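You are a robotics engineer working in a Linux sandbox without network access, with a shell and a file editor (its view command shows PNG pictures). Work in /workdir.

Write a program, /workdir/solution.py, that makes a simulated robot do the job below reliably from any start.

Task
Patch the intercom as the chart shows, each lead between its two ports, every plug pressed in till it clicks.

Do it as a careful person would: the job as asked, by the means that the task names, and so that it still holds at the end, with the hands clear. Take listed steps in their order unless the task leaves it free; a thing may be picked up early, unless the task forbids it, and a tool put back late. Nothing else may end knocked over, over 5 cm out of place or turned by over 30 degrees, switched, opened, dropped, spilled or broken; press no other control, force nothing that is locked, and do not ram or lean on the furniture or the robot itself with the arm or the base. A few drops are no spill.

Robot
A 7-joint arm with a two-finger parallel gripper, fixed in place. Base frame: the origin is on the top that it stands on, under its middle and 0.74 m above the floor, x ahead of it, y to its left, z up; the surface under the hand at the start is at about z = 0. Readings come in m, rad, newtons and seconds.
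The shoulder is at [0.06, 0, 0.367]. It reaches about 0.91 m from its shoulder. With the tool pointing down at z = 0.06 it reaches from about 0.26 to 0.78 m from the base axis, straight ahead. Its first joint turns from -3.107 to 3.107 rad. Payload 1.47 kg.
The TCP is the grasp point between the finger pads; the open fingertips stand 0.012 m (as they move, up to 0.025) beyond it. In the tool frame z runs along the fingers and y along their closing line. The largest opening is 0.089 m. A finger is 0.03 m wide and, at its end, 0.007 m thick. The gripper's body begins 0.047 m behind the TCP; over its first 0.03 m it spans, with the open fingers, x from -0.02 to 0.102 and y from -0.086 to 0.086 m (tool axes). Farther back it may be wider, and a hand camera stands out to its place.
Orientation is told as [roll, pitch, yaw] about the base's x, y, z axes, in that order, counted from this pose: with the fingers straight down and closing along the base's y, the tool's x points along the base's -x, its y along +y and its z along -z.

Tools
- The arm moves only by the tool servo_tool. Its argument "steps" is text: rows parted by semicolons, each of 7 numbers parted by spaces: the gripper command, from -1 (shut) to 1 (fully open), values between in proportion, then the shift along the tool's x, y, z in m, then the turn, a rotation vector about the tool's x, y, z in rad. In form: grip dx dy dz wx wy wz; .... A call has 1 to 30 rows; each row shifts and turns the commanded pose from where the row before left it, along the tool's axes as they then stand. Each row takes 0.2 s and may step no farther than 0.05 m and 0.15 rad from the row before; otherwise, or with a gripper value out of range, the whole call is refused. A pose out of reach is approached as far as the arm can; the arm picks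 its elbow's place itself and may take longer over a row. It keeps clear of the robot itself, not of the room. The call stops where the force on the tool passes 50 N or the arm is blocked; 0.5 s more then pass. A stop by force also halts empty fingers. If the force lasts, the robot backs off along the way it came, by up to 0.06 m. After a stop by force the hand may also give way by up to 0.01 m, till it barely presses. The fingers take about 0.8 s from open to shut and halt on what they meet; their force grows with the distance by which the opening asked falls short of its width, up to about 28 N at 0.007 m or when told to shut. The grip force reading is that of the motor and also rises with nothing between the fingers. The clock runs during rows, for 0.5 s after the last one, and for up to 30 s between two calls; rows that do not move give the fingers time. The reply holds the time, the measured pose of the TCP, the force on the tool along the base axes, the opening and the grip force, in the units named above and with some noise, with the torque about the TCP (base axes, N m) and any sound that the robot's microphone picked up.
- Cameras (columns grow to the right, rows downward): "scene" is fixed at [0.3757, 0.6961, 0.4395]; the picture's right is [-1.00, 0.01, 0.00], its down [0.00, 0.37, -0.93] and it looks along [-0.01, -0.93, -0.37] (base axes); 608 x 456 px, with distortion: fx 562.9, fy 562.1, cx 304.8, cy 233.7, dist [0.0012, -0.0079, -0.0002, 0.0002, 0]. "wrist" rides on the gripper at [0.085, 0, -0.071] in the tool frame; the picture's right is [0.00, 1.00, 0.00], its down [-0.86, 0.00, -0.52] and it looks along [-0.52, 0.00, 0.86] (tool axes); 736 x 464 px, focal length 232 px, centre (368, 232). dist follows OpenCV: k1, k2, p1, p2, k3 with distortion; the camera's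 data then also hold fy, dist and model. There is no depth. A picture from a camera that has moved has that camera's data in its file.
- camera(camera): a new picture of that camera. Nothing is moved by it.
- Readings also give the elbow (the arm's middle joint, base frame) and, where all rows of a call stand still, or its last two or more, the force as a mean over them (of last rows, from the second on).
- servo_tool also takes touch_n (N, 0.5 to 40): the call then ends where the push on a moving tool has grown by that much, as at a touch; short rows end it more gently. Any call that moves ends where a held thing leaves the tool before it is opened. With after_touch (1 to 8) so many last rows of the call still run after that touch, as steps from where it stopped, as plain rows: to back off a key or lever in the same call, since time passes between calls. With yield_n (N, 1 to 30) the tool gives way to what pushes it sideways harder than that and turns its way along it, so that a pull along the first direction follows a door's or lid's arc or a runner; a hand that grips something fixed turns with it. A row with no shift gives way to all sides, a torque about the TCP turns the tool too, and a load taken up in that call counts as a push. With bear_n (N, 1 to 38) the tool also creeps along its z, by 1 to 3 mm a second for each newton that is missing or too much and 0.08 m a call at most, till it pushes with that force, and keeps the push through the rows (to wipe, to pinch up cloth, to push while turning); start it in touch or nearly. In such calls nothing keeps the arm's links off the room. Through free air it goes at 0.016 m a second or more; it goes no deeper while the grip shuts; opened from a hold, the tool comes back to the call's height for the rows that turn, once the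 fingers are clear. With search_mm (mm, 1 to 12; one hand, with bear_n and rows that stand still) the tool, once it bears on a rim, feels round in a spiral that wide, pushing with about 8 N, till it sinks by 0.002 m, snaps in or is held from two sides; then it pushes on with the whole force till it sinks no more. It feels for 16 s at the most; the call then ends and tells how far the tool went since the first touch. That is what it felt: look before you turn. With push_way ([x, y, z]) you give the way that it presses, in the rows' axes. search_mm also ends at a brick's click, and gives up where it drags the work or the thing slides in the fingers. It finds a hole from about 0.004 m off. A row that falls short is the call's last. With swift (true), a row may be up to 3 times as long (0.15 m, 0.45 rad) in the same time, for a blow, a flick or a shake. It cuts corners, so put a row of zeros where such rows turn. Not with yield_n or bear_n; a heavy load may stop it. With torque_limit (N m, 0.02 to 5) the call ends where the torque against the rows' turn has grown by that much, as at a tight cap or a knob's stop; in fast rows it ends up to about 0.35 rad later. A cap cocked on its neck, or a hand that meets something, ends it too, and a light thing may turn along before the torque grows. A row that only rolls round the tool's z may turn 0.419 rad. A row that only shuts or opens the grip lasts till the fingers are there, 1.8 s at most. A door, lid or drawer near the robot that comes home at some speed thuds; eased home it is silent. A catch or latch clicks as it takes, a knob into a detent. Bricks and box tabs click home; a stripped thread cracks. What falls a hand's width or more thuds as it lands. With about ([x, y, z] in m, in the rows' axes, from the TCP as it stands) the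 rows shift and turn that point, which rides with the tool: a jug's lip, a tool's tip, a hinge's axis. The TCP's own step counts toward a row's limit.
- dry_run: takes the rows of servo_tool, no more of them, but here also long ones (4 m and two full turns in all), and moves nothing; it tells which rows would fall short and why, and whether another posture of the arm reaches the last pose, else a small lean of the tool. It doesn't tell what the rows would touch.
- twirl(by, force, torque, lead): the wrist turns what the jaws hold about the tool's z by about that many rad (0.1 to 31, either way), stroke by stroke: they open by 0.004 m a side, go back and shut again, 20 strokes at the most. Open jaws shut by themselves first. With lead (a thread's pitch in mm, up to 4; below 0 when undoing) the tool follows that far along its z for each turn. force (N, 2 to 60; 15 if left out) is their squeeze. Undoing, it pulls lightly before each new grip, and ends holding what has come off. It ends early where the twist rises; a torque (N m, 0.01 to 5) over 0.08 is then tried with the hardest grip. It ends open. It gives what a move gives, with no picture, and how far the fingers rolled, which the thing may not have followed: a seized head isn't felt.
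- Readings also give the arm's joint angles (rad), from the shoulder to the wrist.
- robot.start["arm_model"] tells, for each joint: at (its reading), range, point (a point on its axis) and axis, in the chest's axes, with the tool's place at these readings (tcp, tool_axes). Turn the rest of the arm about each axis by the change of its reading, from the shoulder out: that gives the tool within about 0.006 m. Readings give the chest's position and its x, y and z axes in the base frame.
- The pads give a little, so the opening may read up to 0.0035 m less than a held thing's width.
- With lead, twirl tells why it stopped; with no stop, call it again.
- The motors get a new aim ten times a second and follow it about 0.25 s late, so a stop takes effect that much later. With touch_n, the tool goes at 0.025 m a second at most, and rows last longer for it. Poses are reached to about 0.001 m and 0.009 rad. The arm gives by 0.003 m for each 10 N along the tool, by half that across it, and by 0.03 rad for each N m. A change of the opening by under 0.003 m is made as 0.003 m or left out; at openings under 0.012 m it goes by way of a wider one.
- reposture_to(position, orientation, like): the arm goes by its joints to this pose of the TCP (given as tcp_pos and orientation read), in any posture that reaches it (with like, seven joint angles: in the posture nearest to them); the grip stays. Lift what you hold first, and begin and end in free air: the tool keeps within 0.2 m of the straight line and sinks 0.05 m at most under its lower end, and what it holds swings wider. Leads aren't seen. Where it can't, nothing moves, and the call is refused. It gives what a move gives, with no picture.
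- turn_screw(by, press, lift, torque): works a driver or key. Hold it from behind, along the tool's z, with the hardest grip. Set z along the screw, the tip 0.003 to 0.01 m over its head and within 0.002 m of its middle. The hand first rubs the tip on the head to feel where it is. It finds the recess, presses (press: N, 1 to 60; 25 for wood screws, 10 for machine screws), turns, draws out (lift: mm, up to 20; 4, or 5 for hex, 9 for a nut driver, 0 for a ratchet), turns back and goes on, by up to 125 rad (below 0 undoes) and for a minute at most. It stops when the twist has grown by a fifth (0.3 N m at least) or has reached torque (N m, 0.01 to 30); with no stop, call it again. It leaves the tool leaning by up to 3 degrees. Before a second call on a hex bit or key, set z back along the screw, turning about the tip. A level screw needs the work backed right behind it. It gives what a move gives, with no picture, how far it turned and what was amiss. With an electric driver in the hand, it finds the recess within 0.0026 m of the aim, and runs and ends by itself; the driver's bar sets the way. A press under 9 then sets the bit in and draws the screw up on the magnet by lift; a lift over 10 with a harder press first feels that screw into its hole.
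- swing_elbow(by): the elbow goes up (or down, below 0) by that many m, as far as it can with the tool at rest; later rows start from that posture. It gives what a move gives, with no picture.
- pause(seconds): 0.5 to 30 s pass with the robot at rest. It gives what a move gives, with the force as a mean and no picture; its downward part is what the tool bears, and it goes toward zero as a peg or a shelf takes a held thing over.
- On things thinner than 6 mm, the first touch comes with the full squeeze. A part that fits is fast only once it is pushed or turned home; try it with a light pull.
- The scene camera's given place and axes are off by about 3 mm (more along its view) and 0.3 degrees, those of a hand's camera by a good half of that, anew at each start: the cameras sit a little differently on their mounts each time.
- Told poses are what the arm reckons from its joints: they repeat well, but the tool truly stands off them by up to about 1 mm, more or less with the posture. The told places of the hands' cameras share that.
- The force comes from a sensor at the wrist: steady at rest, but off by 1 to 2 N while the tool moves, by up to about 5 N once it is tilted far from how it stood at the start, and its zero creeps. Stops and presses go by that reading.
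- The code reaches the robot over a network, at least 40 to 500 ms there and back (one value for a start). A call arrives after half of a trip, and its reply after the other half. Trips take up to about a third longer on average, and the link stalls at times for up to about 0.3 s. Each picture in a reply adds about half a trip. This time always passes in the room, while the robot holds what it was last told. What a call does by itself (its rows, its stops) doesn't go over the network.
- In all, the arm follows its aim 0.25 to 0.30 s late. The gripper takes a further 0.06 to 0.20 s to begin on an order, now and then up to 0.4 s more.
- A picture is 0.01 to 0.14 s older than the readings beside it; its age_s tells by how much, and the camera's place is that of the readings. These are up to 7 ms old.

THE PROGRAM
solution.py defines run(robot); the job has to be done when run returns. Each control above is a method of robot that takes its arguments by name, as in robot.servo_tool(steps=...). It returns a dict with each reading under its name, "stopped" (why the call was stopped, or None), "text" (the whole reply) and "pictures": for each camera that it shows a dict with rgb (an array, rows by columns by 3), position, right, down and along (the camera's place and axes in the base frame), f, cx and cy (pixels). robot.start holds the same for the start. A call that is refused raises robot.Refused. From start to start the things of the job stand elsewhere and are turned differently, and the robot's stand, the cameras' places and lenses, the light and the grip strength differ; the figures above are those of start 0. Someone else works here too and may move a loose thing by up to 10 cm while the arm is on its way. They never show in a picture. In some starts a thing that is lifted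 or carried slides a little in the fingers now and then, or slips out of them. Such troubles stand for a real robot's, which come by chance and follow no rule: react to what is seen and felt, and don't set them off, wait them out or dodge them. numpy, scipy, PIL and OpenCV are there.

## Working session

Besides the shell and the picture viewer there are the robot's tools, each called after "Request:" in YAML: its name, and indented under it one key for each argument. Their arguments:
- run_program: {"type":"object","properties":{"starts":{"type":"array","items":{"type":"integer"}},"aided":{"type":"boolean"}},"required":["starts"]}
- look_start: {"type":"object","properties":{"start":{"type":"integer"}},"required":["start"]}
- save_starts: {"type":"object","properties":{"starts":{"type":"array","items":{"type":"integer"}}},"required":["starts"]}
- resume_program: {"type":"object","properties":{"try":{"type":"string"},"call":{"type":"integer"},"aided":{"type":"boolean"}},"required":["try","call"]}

Start 0 reads:
time: 0.0
tcp_pos: [0.2454, -0.2718, 0.2878]
orientation: [0.002, 0.0, 0.0]
wrist_force: [0.0, 0.0, 0.0]
torque: [0.0, 0.0, 0.0]
gripper_width: 0.0887
finger_force: 0.1
joint angles: [-1.077, -0.44, 0.098, 2.58, 0.051, 1.002, 2.126]
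elbow: [0.0279, 0.071, 0.6541]
chest position: [-0.0001, 0.0, 0.367]
chest axes: [[1.0, -0.0002, 0.0], [0.0002, 1.0, 0.0], [0.0, 0.0, 1.0]]
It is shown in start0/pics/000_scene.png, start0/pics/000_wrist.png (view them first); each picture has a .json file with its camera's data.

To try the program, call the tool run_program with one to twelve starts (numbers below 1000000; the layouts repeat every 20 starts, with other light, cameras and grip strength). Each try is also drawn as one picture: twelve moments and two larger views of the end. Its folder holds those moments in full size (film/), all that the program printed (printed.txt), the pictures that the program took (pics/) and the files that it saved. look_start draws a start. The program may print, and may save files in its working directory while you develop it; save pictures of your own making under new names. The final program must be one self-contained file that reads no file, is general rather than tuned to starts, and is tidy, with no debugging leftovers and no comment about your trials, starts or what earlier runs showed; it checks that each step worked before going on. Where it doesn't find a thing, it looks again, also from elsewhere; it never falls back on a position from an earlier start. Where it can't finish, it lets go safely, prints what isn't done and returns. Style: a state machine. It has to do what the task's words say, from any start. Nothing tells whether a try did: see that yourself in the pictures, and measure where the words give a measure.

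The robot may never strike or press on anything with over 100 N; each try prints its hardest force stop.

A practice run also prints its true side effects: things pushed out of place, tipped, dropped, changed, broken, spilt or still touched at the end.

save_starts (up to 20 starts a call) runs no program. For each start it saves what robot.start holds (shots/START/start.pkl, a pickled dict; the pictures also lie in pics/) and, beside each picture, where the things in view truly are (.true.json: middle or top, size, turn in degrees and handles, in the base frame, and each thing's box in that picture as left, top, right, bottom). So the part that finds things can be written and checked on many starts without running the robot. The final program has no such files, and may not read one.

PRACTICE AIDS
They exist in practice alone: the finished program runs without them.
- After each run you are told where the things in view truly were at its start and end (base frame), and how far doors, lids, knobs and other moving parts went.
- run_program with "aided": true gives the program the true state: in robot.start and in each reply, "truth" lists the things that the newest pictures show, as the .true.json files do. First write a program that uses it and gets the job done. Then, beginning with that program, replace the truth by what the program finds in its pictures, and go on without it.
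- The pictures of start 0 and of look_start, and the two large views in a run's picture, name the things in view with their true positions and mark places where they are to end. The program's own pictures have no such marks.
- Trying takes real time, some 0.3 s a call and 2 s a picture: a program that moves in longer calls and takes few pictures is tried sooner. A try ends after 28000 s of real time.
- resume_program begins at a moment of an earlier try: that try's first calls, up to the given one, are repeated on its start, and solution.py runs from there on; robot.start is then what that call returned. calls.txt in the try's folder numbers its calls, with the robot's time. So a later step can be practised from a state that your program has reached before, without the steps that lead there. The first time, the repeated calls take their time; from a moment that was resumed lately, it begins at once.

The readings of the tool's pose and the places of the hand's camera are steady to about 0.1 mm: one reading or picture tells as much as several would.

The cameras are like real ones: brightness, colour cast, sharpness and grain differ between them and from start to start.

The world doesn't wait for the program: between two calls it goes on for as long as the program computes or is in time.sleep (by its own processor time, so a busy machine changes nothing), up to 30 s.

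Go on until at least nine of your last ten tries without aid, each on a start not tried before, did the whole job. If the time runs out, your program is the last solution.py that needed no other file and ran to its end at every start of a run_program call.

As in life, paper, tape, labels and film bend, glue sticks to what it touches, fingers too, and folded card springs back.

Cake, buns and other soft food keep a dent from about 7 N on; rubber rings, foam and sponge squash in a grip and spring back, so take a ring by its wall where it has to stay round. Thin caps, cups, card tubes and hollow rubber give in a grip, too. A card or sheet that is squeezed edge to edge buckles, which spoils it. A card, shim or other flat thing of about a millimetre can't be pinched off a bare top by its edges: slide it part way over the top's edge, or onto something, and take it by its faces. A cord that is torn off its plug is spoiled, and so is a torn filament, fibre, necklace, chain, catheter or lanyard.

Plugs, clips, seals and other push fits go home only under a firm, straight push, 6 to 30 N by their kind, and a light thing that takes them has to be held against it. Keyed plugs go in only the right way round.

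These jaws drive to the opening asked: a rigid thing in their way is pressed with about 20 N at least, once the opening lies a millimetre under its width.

```bash
cd /workdir; ls -laR . | head -50; cat start0/pics/*.json; nproc; free -g; python3 -V; pip list 2>/dev/null
```

```text
.:
total 16
drwxr-xr-x  4 agent agent 4096 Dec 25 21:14 .
drwxr-xr-x 22 root  root  4096 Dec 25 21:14 ..
drwxr-xr-x  2 agent agent 4096 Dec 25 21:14 pics
drwxr-xr-x  3 agent agent 4096 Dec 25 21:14 start0

./pics:
total 8
drwxr-xr-x 2 agent agent 4096 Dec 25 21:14 .
drwxr-xr-x 4 agent agent 4096 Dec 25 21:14 ..

./start0:
total 12
drwxr-xr-x 3 agent agent 4096 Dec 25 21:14 .
drwxr-xr-x 4 agent agent 4096 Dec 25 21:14 ..
drwxr-xr-x 2 agent agent 4096 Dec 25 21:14 pics

./start0/pics:
total 776
drwxr-xr-x 2 agent agent   4096 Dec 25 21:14 .
drwxr-xr-x 3 agent agent   4096 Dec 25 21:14 ..
-rw-r--r-- 1 agent agent    272 Jan  1  1970 000_scene.json
-rw-r--r-- 1 agent agent 362317 Jan  1  1970 000_scene.png
-rw-r--r-- 1 agent agent    193 Jan  1  1970 000_wrist.json
-rw-r--r-- 1 agent agent 411143 Jan  1  1970 000_wrist.png
{"position": [0.3757, 0.6961, 0.4395], "right": [-1.0, 0.0078, 0.0], "down": [0.0029, 0.367, -0.9302], "along": [-0.0073, -0.9302, -0.367], "f": 562.9, "cx": 304.8, "cy": 233.7, "fy": 562.1, "dist": [0.0012, -0.0079, -0.0002, 0.0002, 0], "model": "radial", "age_s": 0.071}{"position": [0.1603, -0.2722, 0.358], "right": [-0.0002, 1.0, 0.0024], "down": [0.856, -0.0011, 0.5169], "along": [0.5169, 0.0021, -0.856], "f": 232.1, "cx": 368.0, "cy": 232.0, "age_s": 0.07}2
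               total        used        free      shared  buff/cache   available
Mem:               3           0           3           0           0           3
Swap:              0           0           0
Python 3.13.15
```

View /workdir/start0/pics/000_scene.png

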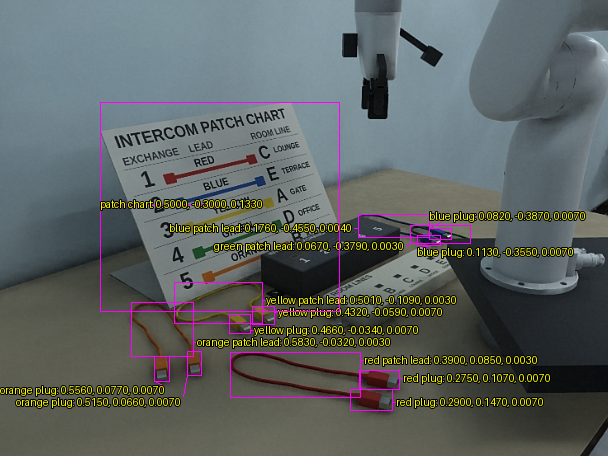

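View /workdir/start0/pics/000_wrist.png

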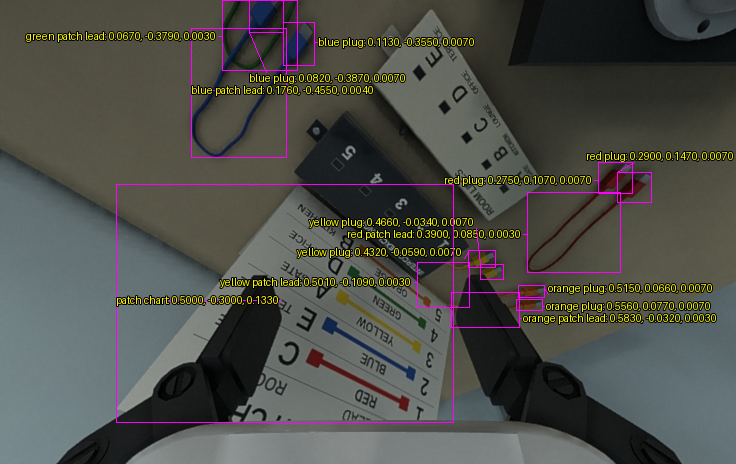

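Request:
save_starts:
  starts: [0,1,2,3,4,5,6,7,8,9,10,11,12,13,14,15,16,17,18,19]

```text
shots/0: start.pkl, pics/000_scene.true.json, pics/000_wrist.true.json
shots/1: start.pkl, pics/000_scene.true.json, pics/000_wrist.true.json
shots/2: start.pkl, pics/000_scene.true.json, pics/000_wrist.true.json
shots/3: start.pkl, pics/000_scene.true.json, pics/000_wrist.true.json
shots/4: start.pkl, pics/000_scene.true.json, pics/000_wrist.true.json
shots/5: start.pkl, pics/000_scene.true.json, pics/000_wrist.true.json
shots/6: start.pkl, pics/000_scene.true.json, pics/000_wrist.true.json
shots/7: start.pkl, pics/000_scene.true.json, pics/000_wrist.true.json
shots/8: start.pkl, pics/000_scene.true.json, pics/000_wrist.true.json
shots/9: start.pkl, pics/000_scene.true.json, pics/000_wrist.true.json
shots/10: start.pkl, pics/000_scene.true.json, pics/000_wrist.true.json
shots/11: start.pkl, pics/000_scene.true.json, pics/000_wrist.true.json
shots/12: start.pkl, pics/000_scene.true.json, pics/000_wrist.true.json
shots/13: start.pkl, pics/000_scene.true.json, pics/000_wrist.true.json
shots/14: start.pkl, pics/000_scene.true.json, pics/000_wrist.true.json
shots/15: start.pkl, pics/000_scene.true.json, pics/000_wrist.true.json
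shots/16: start.pkl, pics/000_scene.true.json, pics/000_wrist.true.json
shots/17: start.pkl, pics/000_scene.true.json, pics/000_wrist.true.json
shots/18: start.pkl, pics/000_scene.true.json, pics/000_wrist.true.json
shots/19: start.pkl, pics/000_scene.true.json, pics/000_wrist.true.json
```

```bash
cd /workdir; ls -R shots/0; cat shots/0/pics/*.true.json; python3 -c "
import pickle
d=pickle.load(open('shots/0/start.pkl','rb'))
for k,v in d.items():
    if k=='pictures':
        for c,p in v.items():
            print(c,{a:(b if a!='rgb' else b.shape) for a,b in p.items()})
    else: print(k,repr(v))
"
```

```text
shots/0:
pics
start.pkl

shots/0/pics:
000_scene.json
000_scene.png
000_scene.true.json
000_wrist.json
000_wrist.png
000_wrist.true.json
{"time_s": 0.0, "things": [{"name": "red patch lead", "centre": [0.39, 0.085, 0.003], "corners": [[0.311, 0.138, 0.007], [0.296, 0.099, 0.007], [0.453, 0.041, 0.002], [0.463, 0.073, 0.002]], "top_z": 0.007, "box": [230, 352, 360, 397]}, {"name": "red plug", "centre": [0.29, 0.147, 0.007], "size": [0.016, 0.014, 0.049], "yaw": -111.0, "tilt": 90, "foot_top_z": [0.0, 0.014], "box": [350, 389, 392, 410]}, {"name": "red plug", "centre": [0.275, 0.107, 0.007], "size": [0.016, 0.014, 0.049], "yaw": -111.0, "tilt": 90, "foot_top_z": [0.0, 0.014], "box": [359, 370, 399, 389]}, {"name": "blue patch lead", "centre": [0.176, -0.455, 0.004], "corners": [[0.097, -0.405, 0.008], [0.216, -0.52, 0.002], [0.241, -0.501, 0.002], [0.128, -0.372, 0.007]], "top_z": 0.009, "box": [358, 214, 429, 237]}, {"name": "blue plug", "centre": [0.113, -0.355, 0.007], "size": [0.016, 0.014, 0.049], "yaw": -136.0, "tilt": 90, "foot_top_z": [0.0, 0.014], "box": [417, 235, 440, 245]}, {"name": "blue plug", "centre": [0.082, -0.387, 0.007], "size": [0.016, 0.014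, 0.049], "yaw": -140.0, "tilt": 88, "foot_top_z": [0.0, 0.015], "box": [429, 228, 451, 239]}, {"name": "yellow patch lead", "centre": [0.501, -0.109, 0.003], "corners": [[0.445, -0.077, 0.007], [0.46, -0.173, 0.003], [0.566, -0.085, 0.002], [0.542, -0.049, 0.003]], "top_z": 0.007, "box": [174, 282, 262, 323]}, {"name": "yellow plug", "centre": [0.466, -0.034, 0.007], "size": [0.016, 0.014, 0.049], "yaw": -144.0, "tilt": 90, "foot_top_z": [0.0, 0.014], "box": [229, 314, 250, 333]}, {"name": "yellow plug", "centre": [0.432, -0.059, 0.007], "size": [0.016, 0.014, 0.049], "yaw": -144.0, "tilt": 90, "foot_top_z": [0.0, 0.014], "box": [252, 306, 274, 324]}, {"name": "green patch lead", "centre": [0.067, -0.379, 0.003], "corners": [[0.017, -0.299, 0.007], [-0.013, -0.328, 0.007], [0.112, -0.442, 0.002], [0.134, -0.419, 0.002]], "top_z": 0.007, "box": [410, 225, 470, 243]}, {"name": "orange patch lead", "centre": [0.583, -0.032, 0.003], "corners": [[0.521, 0.045, 0.007], [0.61, -0.105, 0.002], [0.635, -0.093, 0.002], [0.562, 0.056, 0.007]], "top_z": 0.007, "box": [131, 302, 193, 356]}, {"name": "orange plug", "centre": [0.556, 0.077, 0.007], "size": [0.016, 0.014, 0.049], "yaw": -165.0, "tilt": 90, "foot_top_z": [0.0, 0.014], "box": [154, 356, 169, 381]}, {"name": "orange plug", "centre": [0.515, 0.066, 0.007], "size": [0.016, 0.014, 0.049], "yaw": -165.0, "tilt": 90, "foot_top_z": [0.0, 0.014], "box": [187, 351, 201, 375]}, {"name": "patch chart", "centre": [0.5, -0.3, 0.133], "size": [0.42, 0.193, 0.265], "yaw": -135.0, "tilt": 0, "foot_top_z": [0.0, 0.265], "box": [100, 102, 339, 311]}]}{"time_s": 0.0, "things": [{"name": "red patch lead", "centre": [0.39, 0.085, 0.003], "corners": [[0.311, 0.138, 0.007], [0.296, 0.099, 0.007], [0.453, 0.041, 0.002], [0.463, 0.073, 0.002]],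 "top_z": 0.007, "box": [527, 192, 620, 272]}, {"name": "red plug", "centre": [0.29, 0.147, 0.007], "size": [0.016, 0.014, 0.049], "yaw": -111.0, "tilt": 90, "foot_top_z": [0.0, 0.014], "box": [617, 172, 651, 202]}, {"name": "red plug", "centre": [0.275, 0.107, 0.007], "size": [0.016, 0.014, 0.049], "yaw": -111.0, "tilt": 90, "foot_top_z": [0.0, 0.014], "box": [598, 162, 632, 193]}, {"name": "blue patch lead", "centre": [0.176, -0.455, 0.004], "corners": [[0.097, -0.405, 0.008], [0.216, -0.52, 0.002], [0.241, -0.501, 0.002], [0.128, -0.372, 0.007]], "top_z": 0.009, "box": [191, 28, 286, 157]}, {"name": "blue plug", "centre": [0.113, -0.355, 0.007], "size": [0.016, 0.014, 0.049], "yaw": -136.0, "tilt": 90, "foot_top_z": [0.0, 0.014], "box": [283, 22, 314, 65]}, {"name": "blue plug", "centre": [0.082, -0.387, 0.007], "size": [0.016, 0.014, 0.049], "yaw": -140.0, "tilt": 88, "foot_top_z": [0.0, 0.015], "box": [249, 0, 283, 32]}, {"name": "yellow patch lead", "centre": [0.501, -0.109, 0.003], "corners": [[0.445, -0.077, 0.007], [0.46, -0.173, 0.003], [0.566, -0.085, 0.002], [0.542, -0.049, 0.003]], "top_z": 0.007, "box": [417, 262, 469, 307]}, {"name": "yellow plug", "centre": [0.466, -0.034, 0.007], "size": [0.016, 0.014, 0.049], "yaw": -144.0, "tilt": 90, "foot_top_z": [0.0, 0.014], "box": [480, 264, 503, 279]}, {"name": "yellow plug", "centre": [0.432, -0.059, 0.007], "size": [0.016, 0.014, 0.049], "yaw": -144.0, "tilt": 90, "foot_top_z": [0.0, 0.014], "box": [468, 250, 495, 267]}, {"name": "green patch lead", "centre": [0.067, -0.379, 0.003], "corners": [[0.017, -0.299, 0.007], [-0.013, -0.328, 0.007], [0.112, -0.442, 0.002], [0.134, -0.419, 0.002]], "top_z": 0.007, "box": [222, 0, 297, 70]}, {"name": "orange patch lead", "centre": [0.583, -0.032, 0.003], "corners": [[0.521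, 0.045, 0.007], [0.61, -0.105, 0.002], [0.635, -0.093, 0.002], [0.562, 0.056, 0.007]], "top_z": 0.007, "box": [451, 292, 519, 327]}, {"name": "orange plug", "centre": [0.556, 0.077, 0.007], "size": [0.016, 0.014, 0.049], "yaw": -165.0, "tilt": 90, "foot_top_z": [0.0, 0.014], "box": [516, 299, 542, 310]}, {"name": "orange plug", "centre": [0.515, 0.066, 0.007], "size": [0.016, 0.014, 0.049], "yaw": -165.0, "tilt": 90, "foot_top_z": [0.0, 0.014], "box": [518, 285, 544, 297]}, {"name": "patch chart", "centre": [0.5, -0.3, 0.133], "size": [0.42, 0.193, 0.265], "yaw": -135.0, "tilt": 0, "foot_top_z": [0.0, 0.265], "box": [116, 184, 453, 422]}]}stopped None
text 'time: 0.0\ntcp_pos: [0.2454, -0.2718, 0.2878]\norientation: [0.002, 0.0, 0.0]\nwrist_force: [0.0, 0.0, 0.0]\ntorque: [0.0, 0.0, 0.0]\ngripper_width: 0.0887\nfinger_force: 0.1\njoint angles: [-1.077, -0.44, 0.098, 2.58, 0.051, 1.002, 2.126]\nelbow: [0.0279, 0.071, 0.6541]\nchest position: [-0.0001, 0.0, 0.367]\nchest axes: [[1.0, -0.0002, 0.0], [0.0002, 1.0, 0.0], [0.0, 0.0, 1.0]]'
time 0.0
tcp_pos [0.2454, -0.2718, 0.2878]
orientation [0.002, 0.0, 0.0]
wrist_force [0.0, 0.0, 0.0]
torque [0.0, 0.0, 0.0]
gripper_width 0.0887
finger_force 0.1
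joint angles [-1.077, -0.44, 0.098, 2.58, 0.051, 1.002, 2.126]
elbow [0.0279, 0.071, 0.6541]
chest position [-0.0001, 0.0, 0.367]
chest axes [[1.0, -0.0002, 0.0], [0.0002, 1.0, 0.0], [0.0, 0.0, 1.0]]
scene {'position': array([0.3757, 0.6961, 0.4395]), 'right': array([-1.    ,  0.0078,  0.    ]), 'down': array([ 0.0029,  0.367 , -0.9302]), 'along': array([-0.0073, -0.9302, -0.367 ]), 'f': 562.9, 'cx': 304.8, 'cy': 233.7, 'fy': 562.1, 'dist': array([ 0.0012, -0.0079, -0.0002,  0.0002,  0.    ]), 'model': 'radial', 'age_s': 0.071, 'rgb': (456, 608, 3)}
wrist {'position': array([ 0.1603, -0.2722,  0.358 ]), 'right': array([-2.0e-04,  1.0e+00,  2.4e-03]), 'down': array([ 0.856 , -0.0011,  0.5169]), 'along': array([ 0.5169,  0.0021, -0.856 ]), 'f': 232.1, 'cx': 368.0, 'cy': 232.0, 'age_s': 0.07, 'rgb': (464, 736, 3)}
arm_model {'at': [-1.07634, -0.44017, 0.09791, 2.5796, 0.05096, 1.00252, 2.12564], 'range': [[-3.05433, 3.05433], [-2.02458, 2.05949], [-3.05433, 3.05433], [-0.05236, 3.15905], [-3.05433, 3.05433], [-1.65806, 3.10669], [-3.05433, 3.05433]], 'point': [[0.06, 0.0, 0.0], [0.06, 0.0, 0.0], [0.0008, 0.1099, 0.2651], [0.0277, 0.0707, 0.2874], [0.2053, -0.2076, 0.1677], [0.2053, -0.2076, 0.1677], [0.2454, -0.272, 0.0706]], 'axis': [[0.0, 0.0, 1.0], [0.8802, 0.4746, 0.0], [-0.2022, 0.375, 0.9047], [0.834, 0.5502, -0.0417], [0.4447, -0.7149, -0.5396], [0.8496, 0.5275, 0.0013], [0.0002, 0.0021, -1.0]], 'slides': [False, False, False, False, False, False, False], 'tcp': [0.2455, -0.2716, -0.0792], 'tool_axes': [[-1.0, -0.0008, -0.0002], [-0.0008, 1.0, 0.0021], [0.0002, 0.0021, -1.0]]}
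```

```bash
cd /workdir; mkdir -p dev; cat > dev/sheet.py <<'E'
import pickle, numpy as np, cv2
for cam in ('scene','wrist'):
  for g in range(0,20,6):
    ims=[]
    for s in range(g,min(g+6,20)):
        d=pickle.load(open(f'shots/{s}/start.pkl','rb'))
        im=d['pictures'][cam]['rgb'].copy()
        im=cv2.resize(im,(640,int(640*im.shape[0]/im.shape[1])))
        c=np.zeros((480,640,3),np.uint8); c[:im.shape[0]]=im[:480]
        cv2.putText(c,str(s),(5,25),0,0.8,(255,255,0),2)
        ims.append(c)
    while len(ims)<6: ims.append(np.zeros_like(ims[0]))
    cv2.imwrite(f'dev/{cam}_{g}.png',np.vstack([np.hstack(ims[:3]),np.hstack(ims[3:])])[...,::-1])
for s in range(20):
    d=pickle.load(open(f'shots/{s}/start.pkl','rb'))
    print(s,d['tcp_pos'],d['orientation'],[(p['rgb'].shape,p['f'],p['position']) for p in d['pictures'].values()])
E
python3 dev/sheet.py
```

```text
0 [0.2454, -0.2718, 0.2878] [0.002, 0.0, 0.0] [((456, 608, 3), 562.9, array([0.3757, 0.6961, 0.4395])), ((464, 736, 3), 232.1, array([ 0.1603, -0.2722,  0.358 ]))]
1 [0.4587, 0.0603, 0.2995] [0.0, 0.0, 0.0] [((456, 608, 3), 611.6, array([-0.2245,  1.0728,  1.0243])), ((464, 736, 3), 232.1, array([0.3741, 0.0604, 0.3698]))]
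2 [0.2803, -0.239, 0.2586] [0.0, -0.002, -0.002] [((456, 608, 3), 562.7, array([0.7004, 0.7142, 0.4305])), ((464, 736, 3), 232.1, array([ 0.1953, -0.2388,  0.3288]))]
3 [0.4491, -0.1136, 0.2852] [0.0, -0.002, -0.002] [((456, 608, 3), 619.4, array([-0.2325, -0.8497,  0.3207])), ((464, 736, 3), 232.1, array([ 0.3635, -0.1134,  0.3549]))]
4 [0.2338, -0.3551, 0.3172] [0.002, 0.0, 0.002] [((456, 608, 3), 601.9, array([-0.1607, -0.9526,  0.3768])), ((464, 736, 3), 232.1, array([ 0.1491, -0.3552,  0.3873]))]
5 [0.0892, 0.352, 0.2583] [0.0, 0.0, -0.002] [((456, 608, 3), 411.2, array([0.0179, 0.7277, 0.887 ])), ((464, 736, 3), 232.1, array([0.004 , 0.352 , 0.3288]))]
6 [0.2015, 0.4581, 0.3458] [-0.002, -0.002, 0.002] [((456, 608, 3), 565.0, array([-0.3328,  0.914 ,  0.4202])), ((464, 736, 3), 232.1, array([0.1161, 0.4582, 0.4158]))]
7 [0.2367, -0.4225, 0.3469] [0.002, 0.002, 0.007] [((456, 608, 3), 581.6, array([-0.2493, -0.838 ,  0.4324])), ((464, 736, 3), 232.1, array([ 0.1518, -0.423 ,  0.4174]))]
8 [0.4752, 0.2436, 0.3057] [0.0, 0.0, 0.0] [((456, 608, 3), 552.1, array([ 0.4423, -0.8625,  0.414 ])), ((464, 736, 3), 232.1, array([0.3899, 0.244 , 0.376 ]))]
9 [0.4779, 0.0175, 0.3134] [-0.002, 0.002, 0.002] [((456, 608, 3), 604.2, array([ 0.0803, -0.887 ,  0.5265])), ((464, 736, 3), 232.1, array([0.3929, 0.0178, 0.3837]))]
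10 [0.3288, 0.2757, 0.301] [0.0, 0.0, 0.0] [((456, 608, 3), 590.7, array([ 0.1102, -0.8605,  0.3221])), ((464, 736, 3), 232.1, array([0.2439, 0.275 , 0.3712]))]
11 [0.211, -0.4504, 0.2844] [0.0, 0.0, 0.0] [((456, 608, 3), 619.4, array([-0.0774, -0.959 ,  0.3932])), ((464, 736, 3), 232.1, array([ 0.1263, -0.4507,  0.3543]))]
12 [0.4759, 0.2419, 0.2664] [0.0, 0.002, 0.002] [((456, 608, 3), 463.2, array([0.0405, 0.874 , 0.6759])), ((464, 736, 3), 232.1, array([0.391 , 0.2418, 0.3365]))]
13 [0.0434, -0.3882, 0.2896] [0.0, 0.0, 0.0] [((456, 608, 3), 482.9, array([-0.1995, -0.9221,  0.6637])), ((464, 736, 3), 232.1, array([-0.0413, -0.3883,  0.3594]))]
14 [0.4772, -0.2384, 0.305] [0.0, 0.001, 0.002] [((456, 608, 3), 555.1, array([ 0.0869, -0.9506,  0.3486])), ((464, 736, 3), 232.1, array([ 0.3926, -0.2384,  0.375 ]))]
15 [0.1507, 0.3902, 0.3427] [0.0, 0.0, 0.0] [((456, 608, 3), 619.4, array([-0.3209,  0.8644,  0.4314])), ((464, 736, 3), 232.1, array([0.0659, 0.3906, 0.4125]))]
16 [0.2667, 0.3809, 0.3148] [-0.002, 0.002, 0.0] [((456, 608, 3), 587.0, array([0.0654, 0.9946, 0.4269])), ((464, 736, 3), 232.1, array([0.1814, 0.3812, 0.3851]))]
17 [0.4508, -0.1069, 0.3518] [0.0, 0.0, 0.002] [((456, 608, 3), 619.4, array([-0.3582,  0.8231,  0.3246])), ((464, 736, 3), 232.1, array([ 0.3652, -0.1068,  0.422 ]))]
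18 [0.4286, -0.0186, 0.3147] [-0.001, 0.002, 0.002] [((456, 608, 3), 526.9, array([ 0.023 , -0.9267,  0.3466])), ((464, 736, 3), 232.1, array([ 0.3433, -0.0185,  0.3847]))]
19 [0.3655, 0.1414, 0.3178] [-0.002, -0.002, 0.0] [((456, 608, 3), 596.9, array([ 0.5687, -0.8667,  0.4635])), ((464, 736, 3), 232.1, array([0.2801, 0.1415, 0.3876]))]
```

View /workdir/dev/scene_0.png

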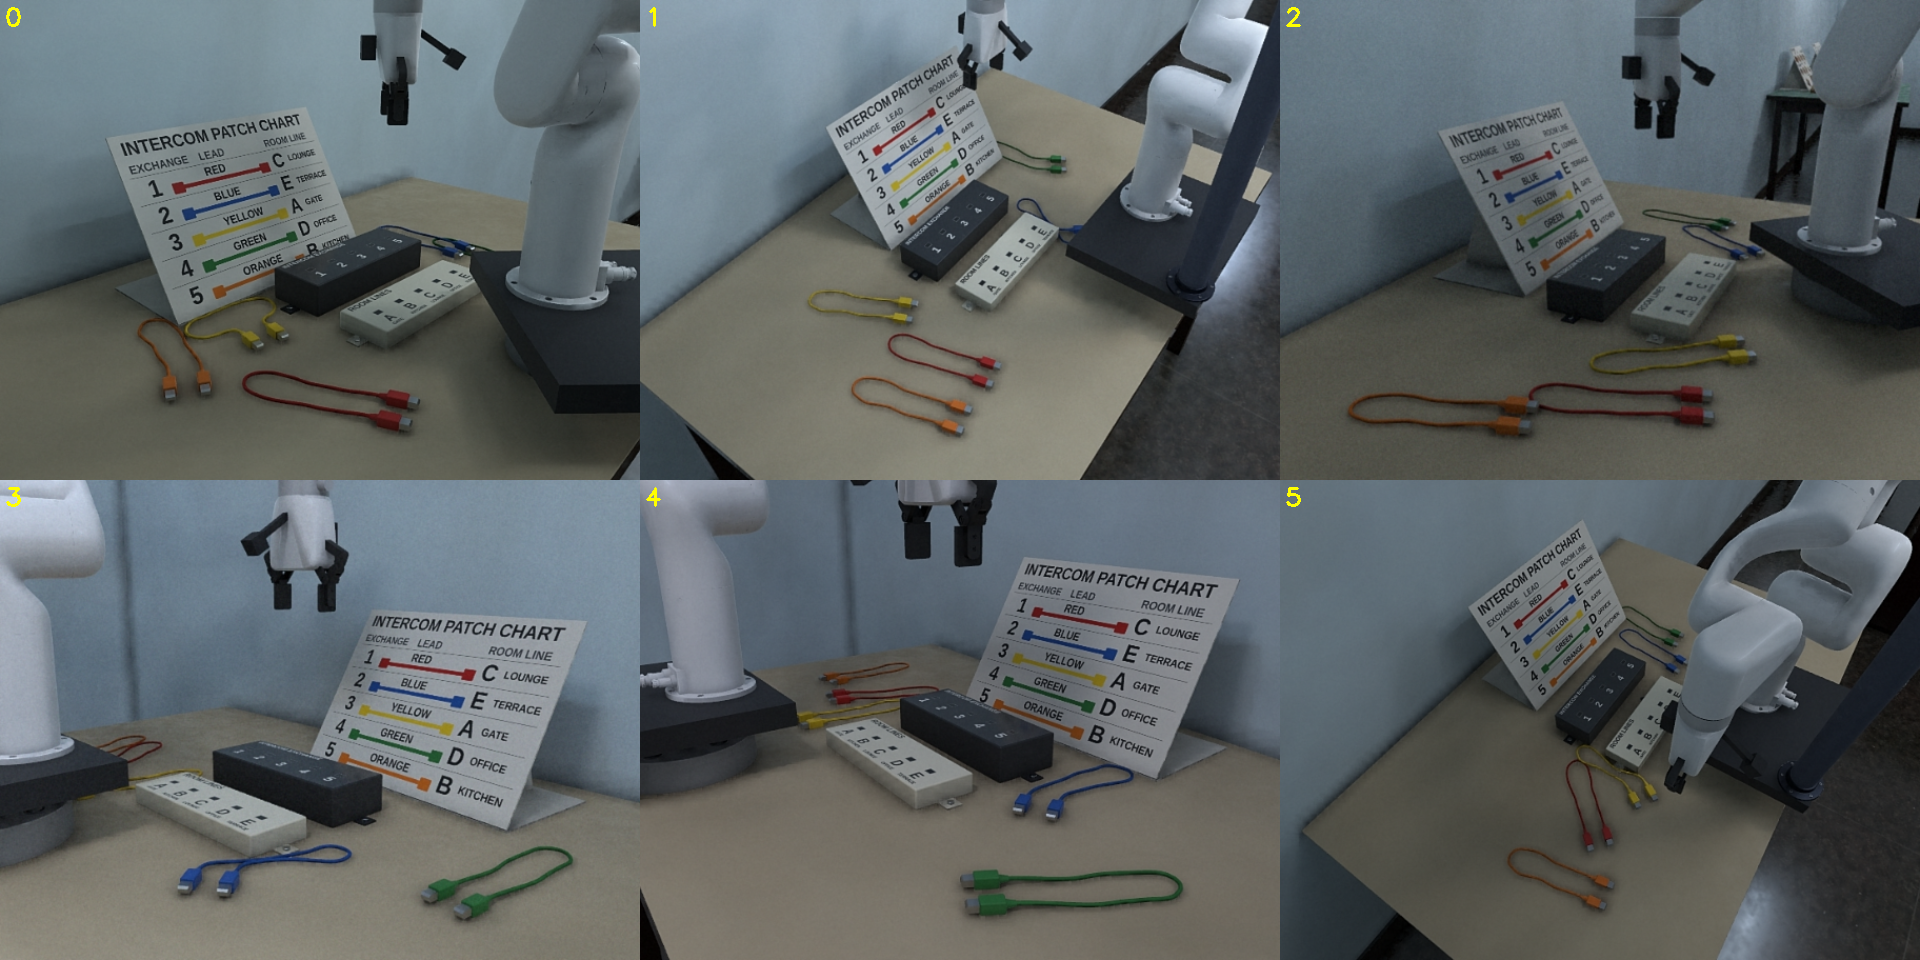

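View /workdir/dev/wrist_0.png

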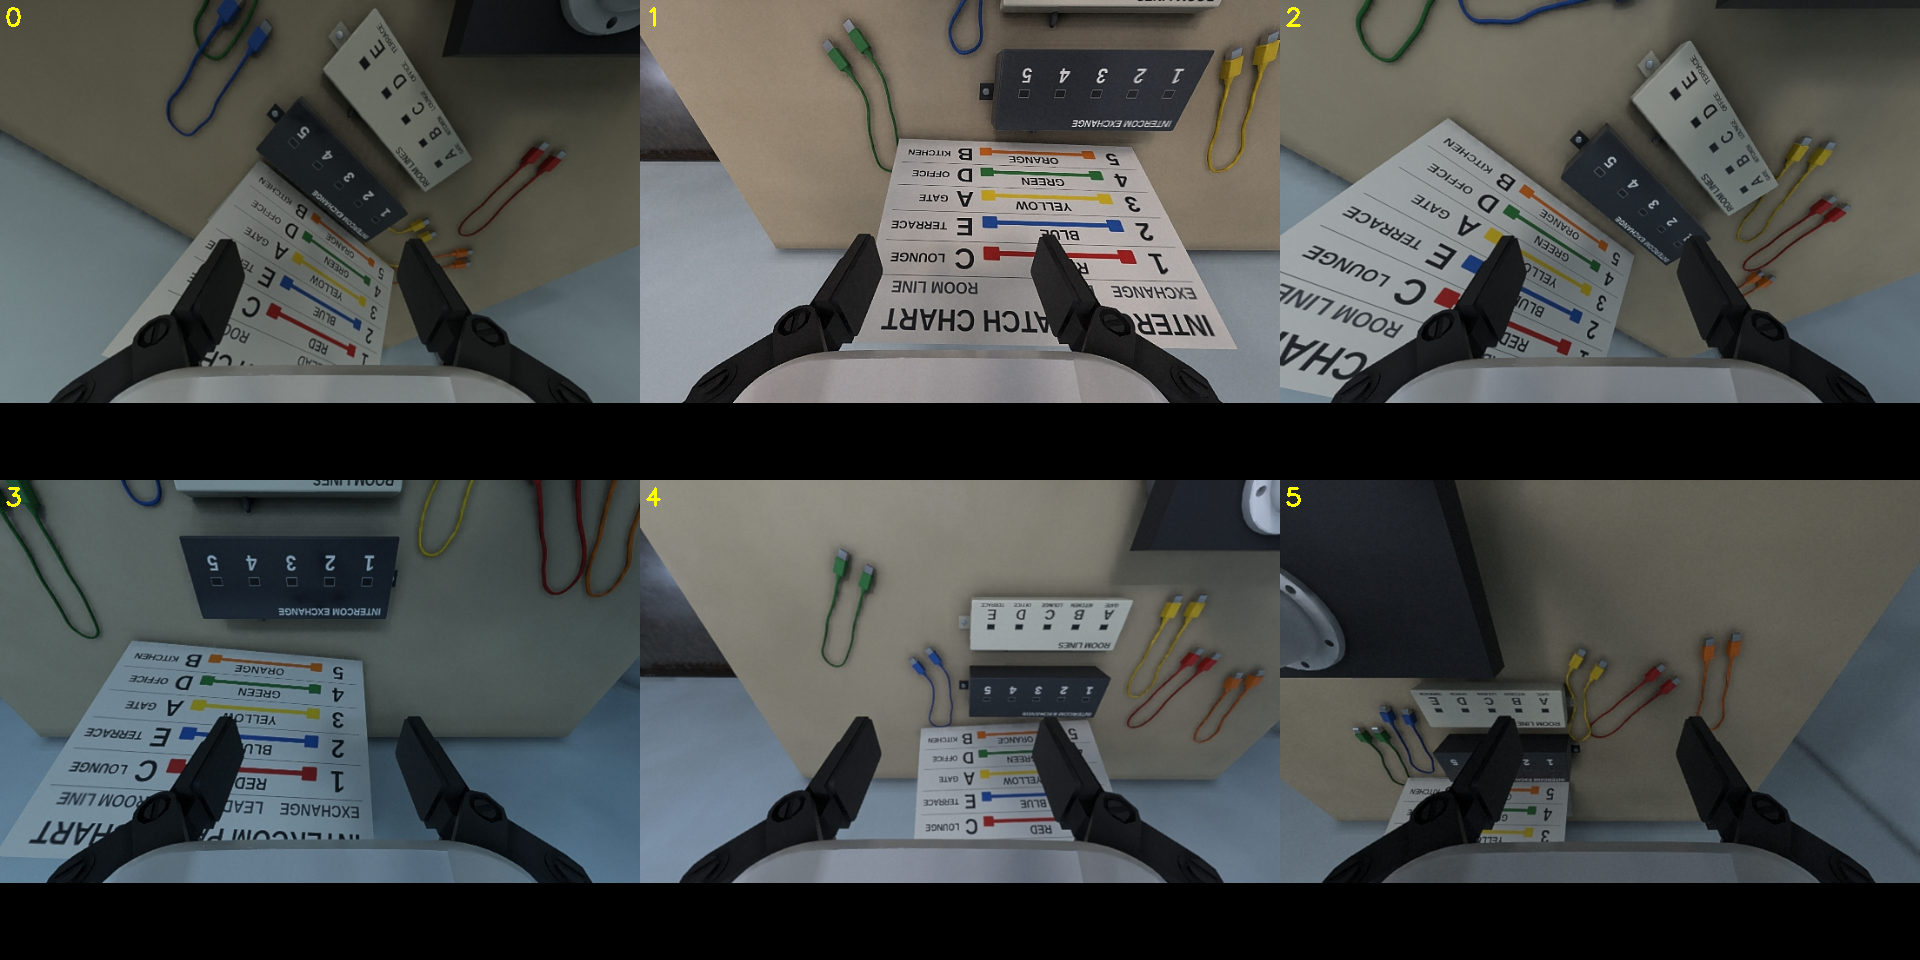

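View /workdir/dev/scene_6.png

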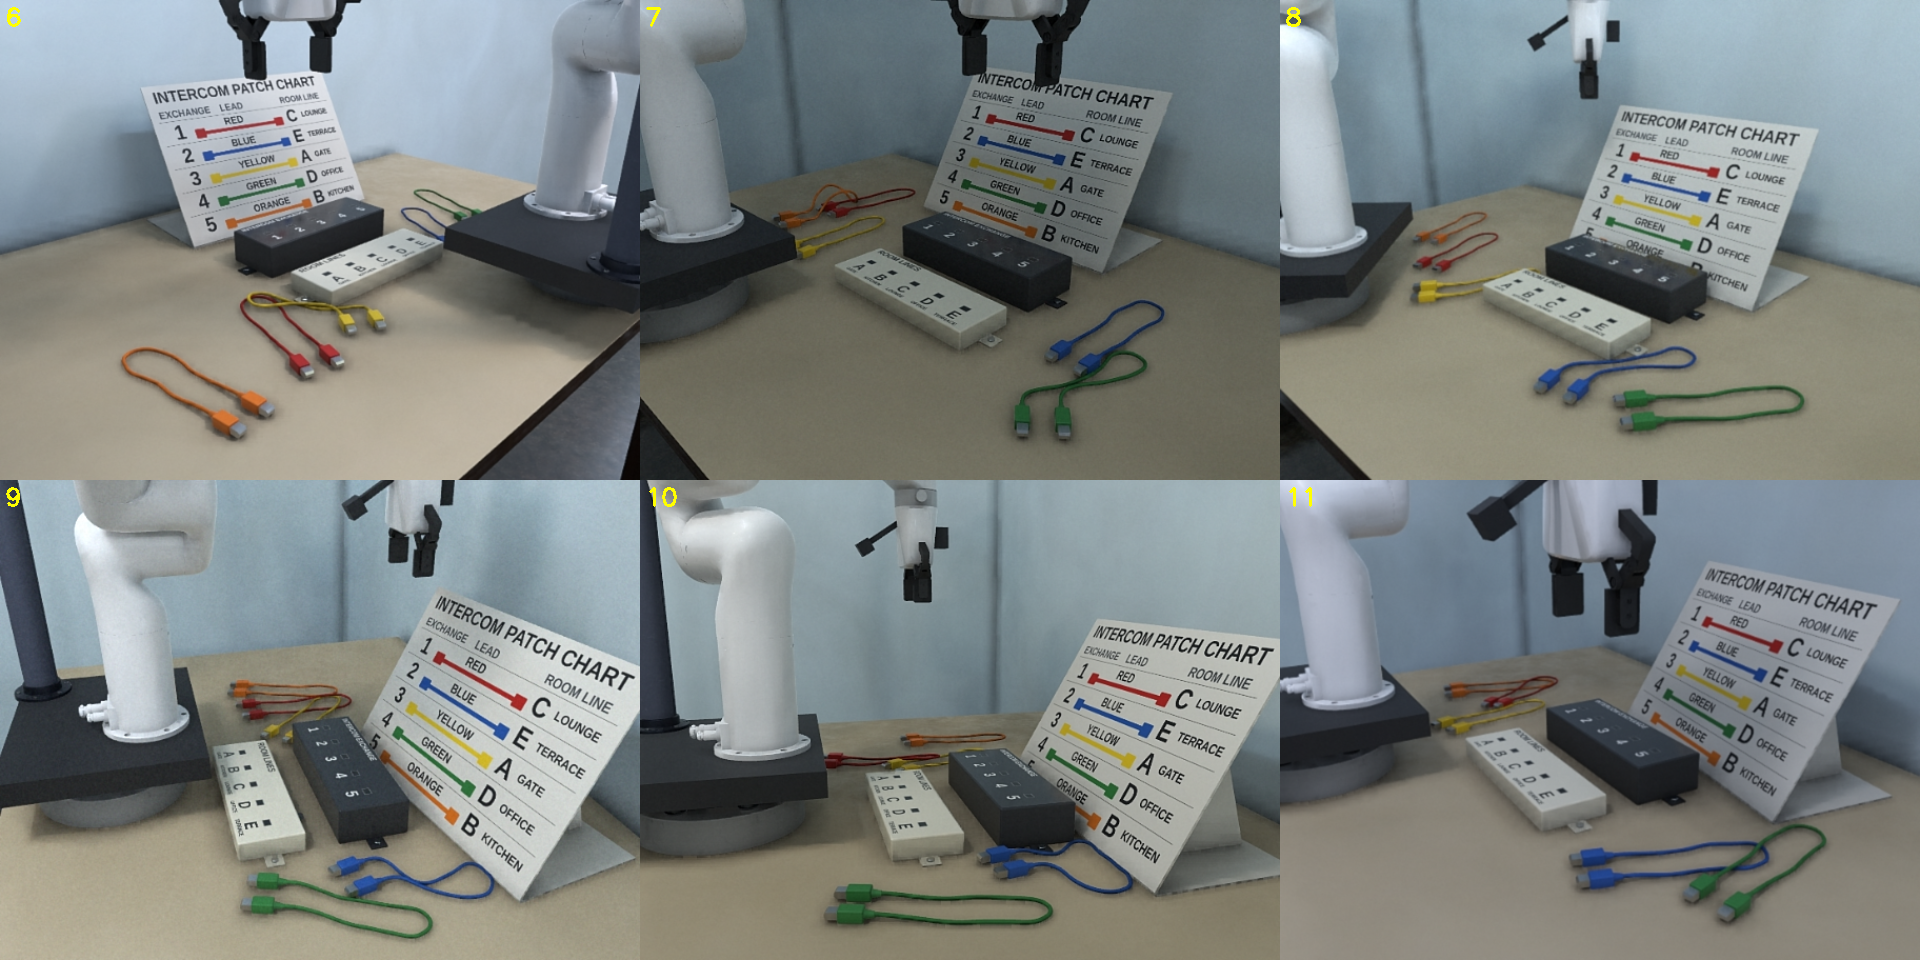

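View /workdir/dev/scene_12.png

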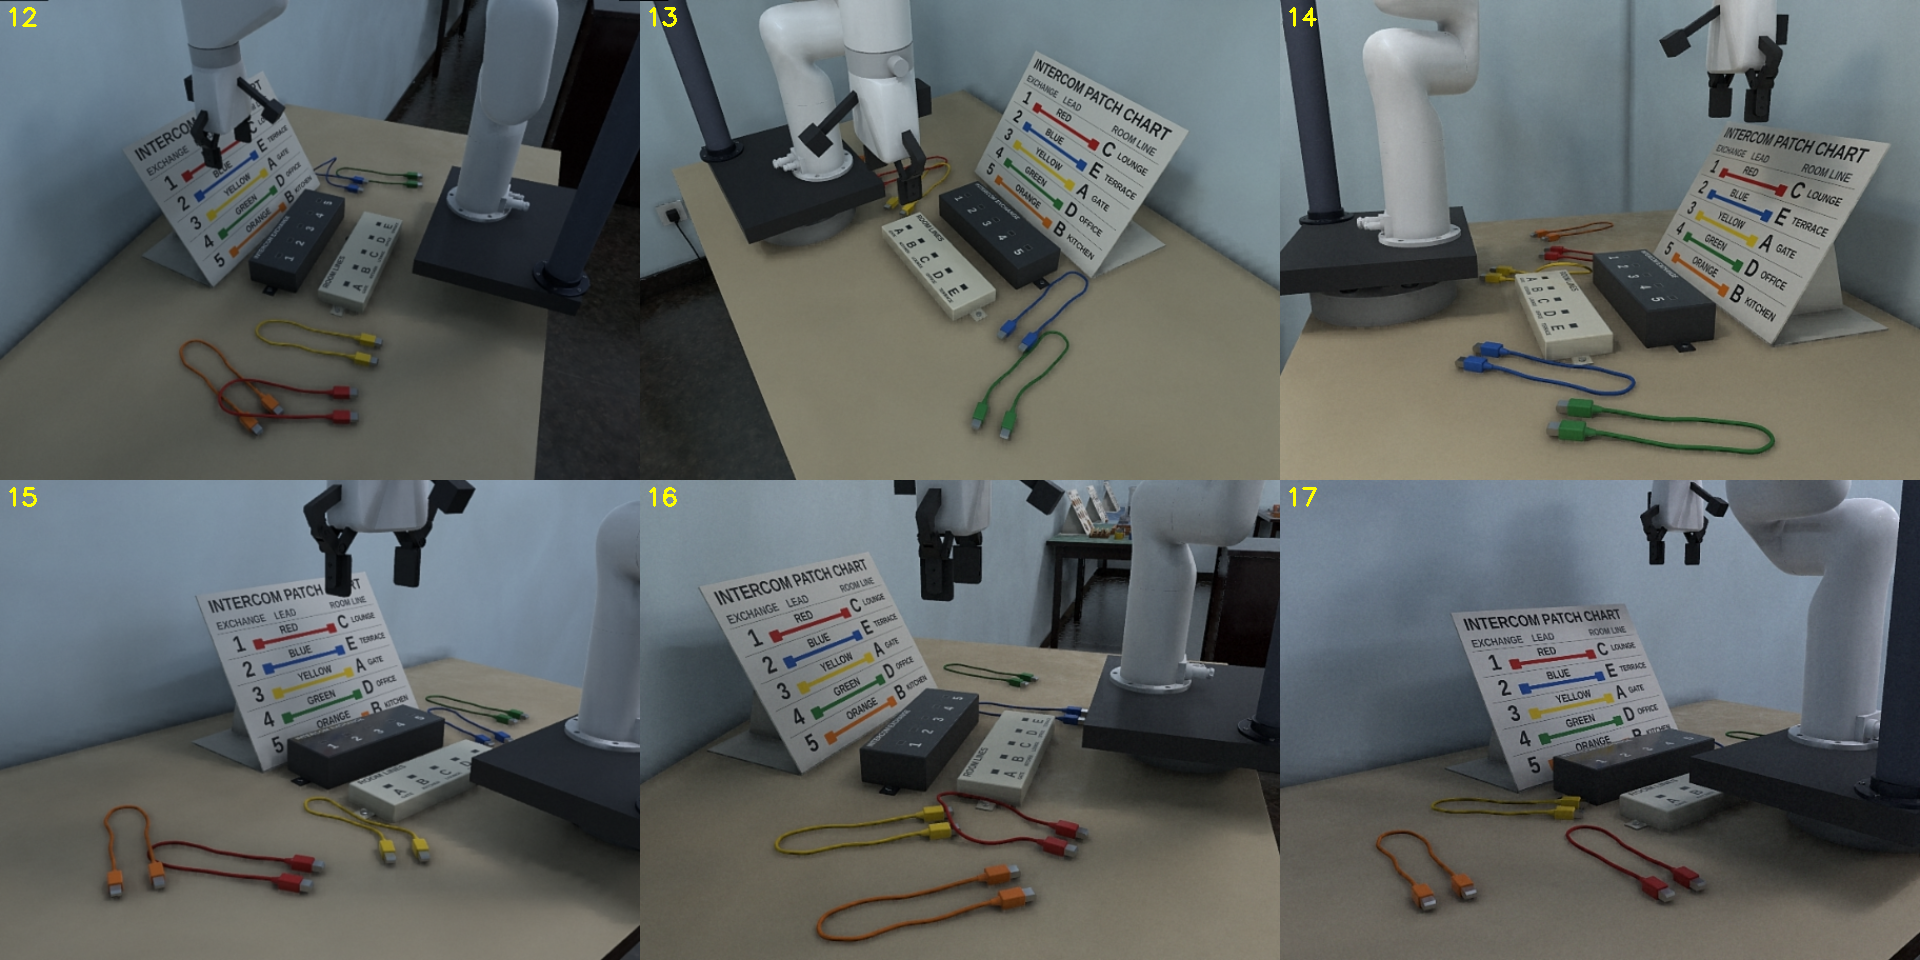

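```bash
cd /workdir; cat > dev/tr.py <<'E'
import json,numpy as np
for s in range(20):
    T={}
    for c in ('scene','wrist'):
        for t in json.load(open(f'shots/{s}/pics/000_{c}.true.json'))['things']:
            T[(t['name'],tuple(t['centre']))]=t
    print('---',s)
    print('; '.join(f"{t['name'][:-5] if 'plug' in t['name'] else t['name']} {t['centre'][0]},{t['centre'][1]} y{t.get('yaw'):.0f}"+(f" t{t['tilt']}" if t['tilt'] not in(0,90) else '') for k,t in sorted(T.items()) if 'lead' not in t['name']))
E
python3 dev/tr.py
```

```text
--- 0
blue 0.082,-0.387 y-140 t88; blue 0.113,-0.355 y-136; orange 0.515,0.066 y-165; orange 0.556,0.077 y-165; patch chart 0.5,-0.3 y-135; red 0.275,0.107 y-111; red 0.29,0.147 y-111; yellow 0.432,-0.059 y-144; yellow 0.466,-0.034 y-144
--- 1
blue 0.175,0.072 y-52; green 0.326,-0.082 y-59; green 0.348,-0.118 y-59; orange 0.115,0.636 y-74; orange 0.127,0.596 y-74; patch chart 0.567,0.161 y-92; red 0.126,0.53 y-75; red 0.137,0.489 y-75; yellow 0.337,0.506 y-64; yellow 0.355,0.469 y-64
--- 2
blue 0.066,-0.214 y-171; blue 0.108,-0.208 y-171; green 0.03,-0.392 y-144; green 0.064,-0.367 y-144; orange 0.605,0.131 y-118; orange 0.622,0.166 y-116; patch chart 0.46,-0.382 y-134; red 0.401,0.178 y-116; red 0.419,0.215 y-116; yellow 0.296,0.079 y-100; yellow 0.303,0.12 y-100
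--- 3
blue 0.118,-0.294 y-53; blue 0.143,-0.327 y-53; green 0.287,-0.534 y-94; green 0.29,-0.492 y-94; patch chart 0.606,-0.25 y-95; red 0.262,0.147 y-51; yellow 0.16,0.058 y-99
--- 4
blue 0.32,-0.407 y-57; blue 0.343,-0.442 y-57; green 0.157,-0.55 y-119; green 0.178,-0.513 y-119; orange 0.37,0.284 y-81; orange 0.377,0.243 y-81; patch chart 0.602,-0.238 y-86; red 0.321,0.118 y-105; red 0.332,0.159 y-105; yellow 0.223,0.067 y-89; yellow 0.224,0.025 y-89
--- 5
blue 0.282,-0.083 y-99; blue 0.289,-0.042 y-99; green 0.341,-0.127 y-88; green 0.342,-0.169 y-88; orange 0.13,0.577 y-79; orange 0.138,0.536 y-79; red 0.183,0.45 y-130; red 0.209,0.482 y-130; yellow 0.155,0.312 y-122; yellow 0.177,0.348 y-122
--- 6
blue 0.219,0.032 y-117; blue 0.238,0.07 y-117; green 0.275,-0.102 y-112; green 0.291,-0.063 y-112; orange 0.097,0.642 y-82; orange 0.103,0.6 y-82; red 0.114,0.475 y-103; red 0.124,0.516 y-103; yellow 0.135,0.368 y-117; yellow 0.154,0.405 y-117
--- 7
blue 0.289,-0.519 y-90; blue 0.289,-0.477 y-90; green 0.157,-0.525 y-50; green 0.184,-0.557 y-50; orange 0.279,0.131 y-103; orange 0.289,0.172 y-103; red 0.374,0.115 y-92; red 0.376,0.157 y-92 t88; yellow 0.221,0.041 y-83; yellow 0.226,-0.001 y-83
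--- 8
blue 0.411,-0.247 y-33; blue 0.446,-0.27 y-33; green 0.511,-0.291 y-84; green 0.516,-0.332 y-84; orange 0.132,0.287 y-23; orange 0.171,0.271 y-23; patch chart 0.644,0.148 y-48; red 0.168,0.144 y-25; red 0.206,0.126 y-25; yellow 0.2,0.039 y-81; yellow 0.206,-0.002 y-81
--- 9
blue 0.284,-0.287 y-78; blue 0.293,-0.329 y-78; green 0.168,-0.327 y-109; green 0.182,-0.287 y-109; orange 0.241,0.291 y-106; orange 0.252,0.331 y-106; patch chart 0.521,-0.177 y-80; red 0.248,0.232 y-95; red 0.253,0.18 y-90; yellow 0.267,0.103 y-48; yellow 0.3,0.076 y-48
--- 10
blue 0.328,-0.209 y-80; blue 0.335,-0.251 y-80; green 0.147,-0.302 y-107; green 0.159,-0.262 y-107; orange 0.334,0.339 y-89; orange 0.334,0.381 y-89; red 0.156,0.228 y-107; red 0.169,0.268 y-107; yellow 0.269,0.197 y-65; yellow 0.287,0.159 y-65
--- 11
blue 0.212,-0.46 y-108; blue 0.224,-0.421 y-108; green 0.294,-0.525 y-75 t88; green 0.304,-0.566 y-75; orange 0.289,0.225 y-97; orange 0.3,0.265 y-94; red 0.325,0.14 y-56; red 0.345,0.122 y-63; yellow 0.217,0.077 y-72; yellow 0.23,0.037 y-72
--- 12
blue 0.357,-0.093 y-89; blue 0.358,-0.135 y-89; green 0.227,-0.167 y-76; green 0.237,-0.208 y-76; orange 0.274,0.519 y-112; orange 0.289,0.559 y-112; patch chart 0.565,0.112 y-97; red 0.164,0.497 y-69; red 0.179,0.458 y-69; yellow 0.169,0.385 y-83; yellow 0.174,0.344 y-83
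--- 13
blue 0.17,-0.502 y-72; blue 0.183,-0.542 y-72; green 0.043,-0.606 y-53; green 0.068,-0.64 y-53; orange 0.212,0.091 y-51; yellow 0.172,-0.079 y-61; yellow 0.19,-0.117 y-62
--- 14
blue 0.118,-0.278 y-124; blue 0.142,-0.243 y-124; green 0.2,-0.447 y-115; green 0.218,-0.409 y-115; orange 0.309,0.316 y-64; orange 0.328,0.279 y-64; patch chart 0.593,-0.115 y-89; red 0.299,0.142 y-116; red 0.317,0.18 y-116; yellow 0.174,0.042 y-122; yellow 0.197,0.077 y-122
--- 15
blue 0.29,-0.088 y-108; blue 0.303,-0.048 y-108; green 0.345,-0.172 y-87; green 0.347,-0.214 y-87; orange 0.292,0.589 y-109 t88; orange 0.308,0.633 y-111; red 0.177,0.48 y-58; red 0.199,0.445 y-58; yellow 0.132,0.313 y-125; yellow 0.156,0.347 y-125
--- 16
blue 0.182,-0.029 y-90; blue 0.183,-0.071 y-90; green 0.307,-0.237 y-109; green 0.32,-0.197 y-109; orange 0.17,0.479 y-55; orange 0.195,0.445 y-55; red 0.135,0.33 y-100; red 0.142,0.371 y-100; yellow 0.284,0.381 y-60; yellow 0.305,0.344 y-60
--- 17
blue 0.27,-0.119 y-66; blue 0.287,-0.157 y-66; orange 0.196,0.508 y-101; orange 0.203,0.55 y-101; patch chart 0.525,0.082 y-85; red 0.048,0.324 y-99; red 0.055,0.366 y-99; yellow 0.287,0.294 y-51; yellow 0.313,0.261 y-51
--- 18
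blue 0.133,-0.311 y-55; blue 0.157,-0.346 y-55; green 0.154,-0.417 y-80; green 0.161,-0.458 y-80; orange 0.287,0.283 y-89; orange 0.288,0.241 y-89; patch chart 0.617,-0.208 y-92; yellow 0.234,0.042 y-102; yellow 0.242,0.083 y-102
--- 19
blue 0.464,-0.265 y-38; blue 0.497,-0.291 y-38; green 0.675,-0.222 y-28; green 0.712,-0.242 y-28; orange 0.188,0.281 y-35; orange 0.222,0.257 y-35; patch chart 0.694,0.103 y-47; red 0.172,0.005 y-70; red 0.186,-0.034 y-70; yellow 0.224,0.059 y-34; yellow 0.259,0.036 y-34
```

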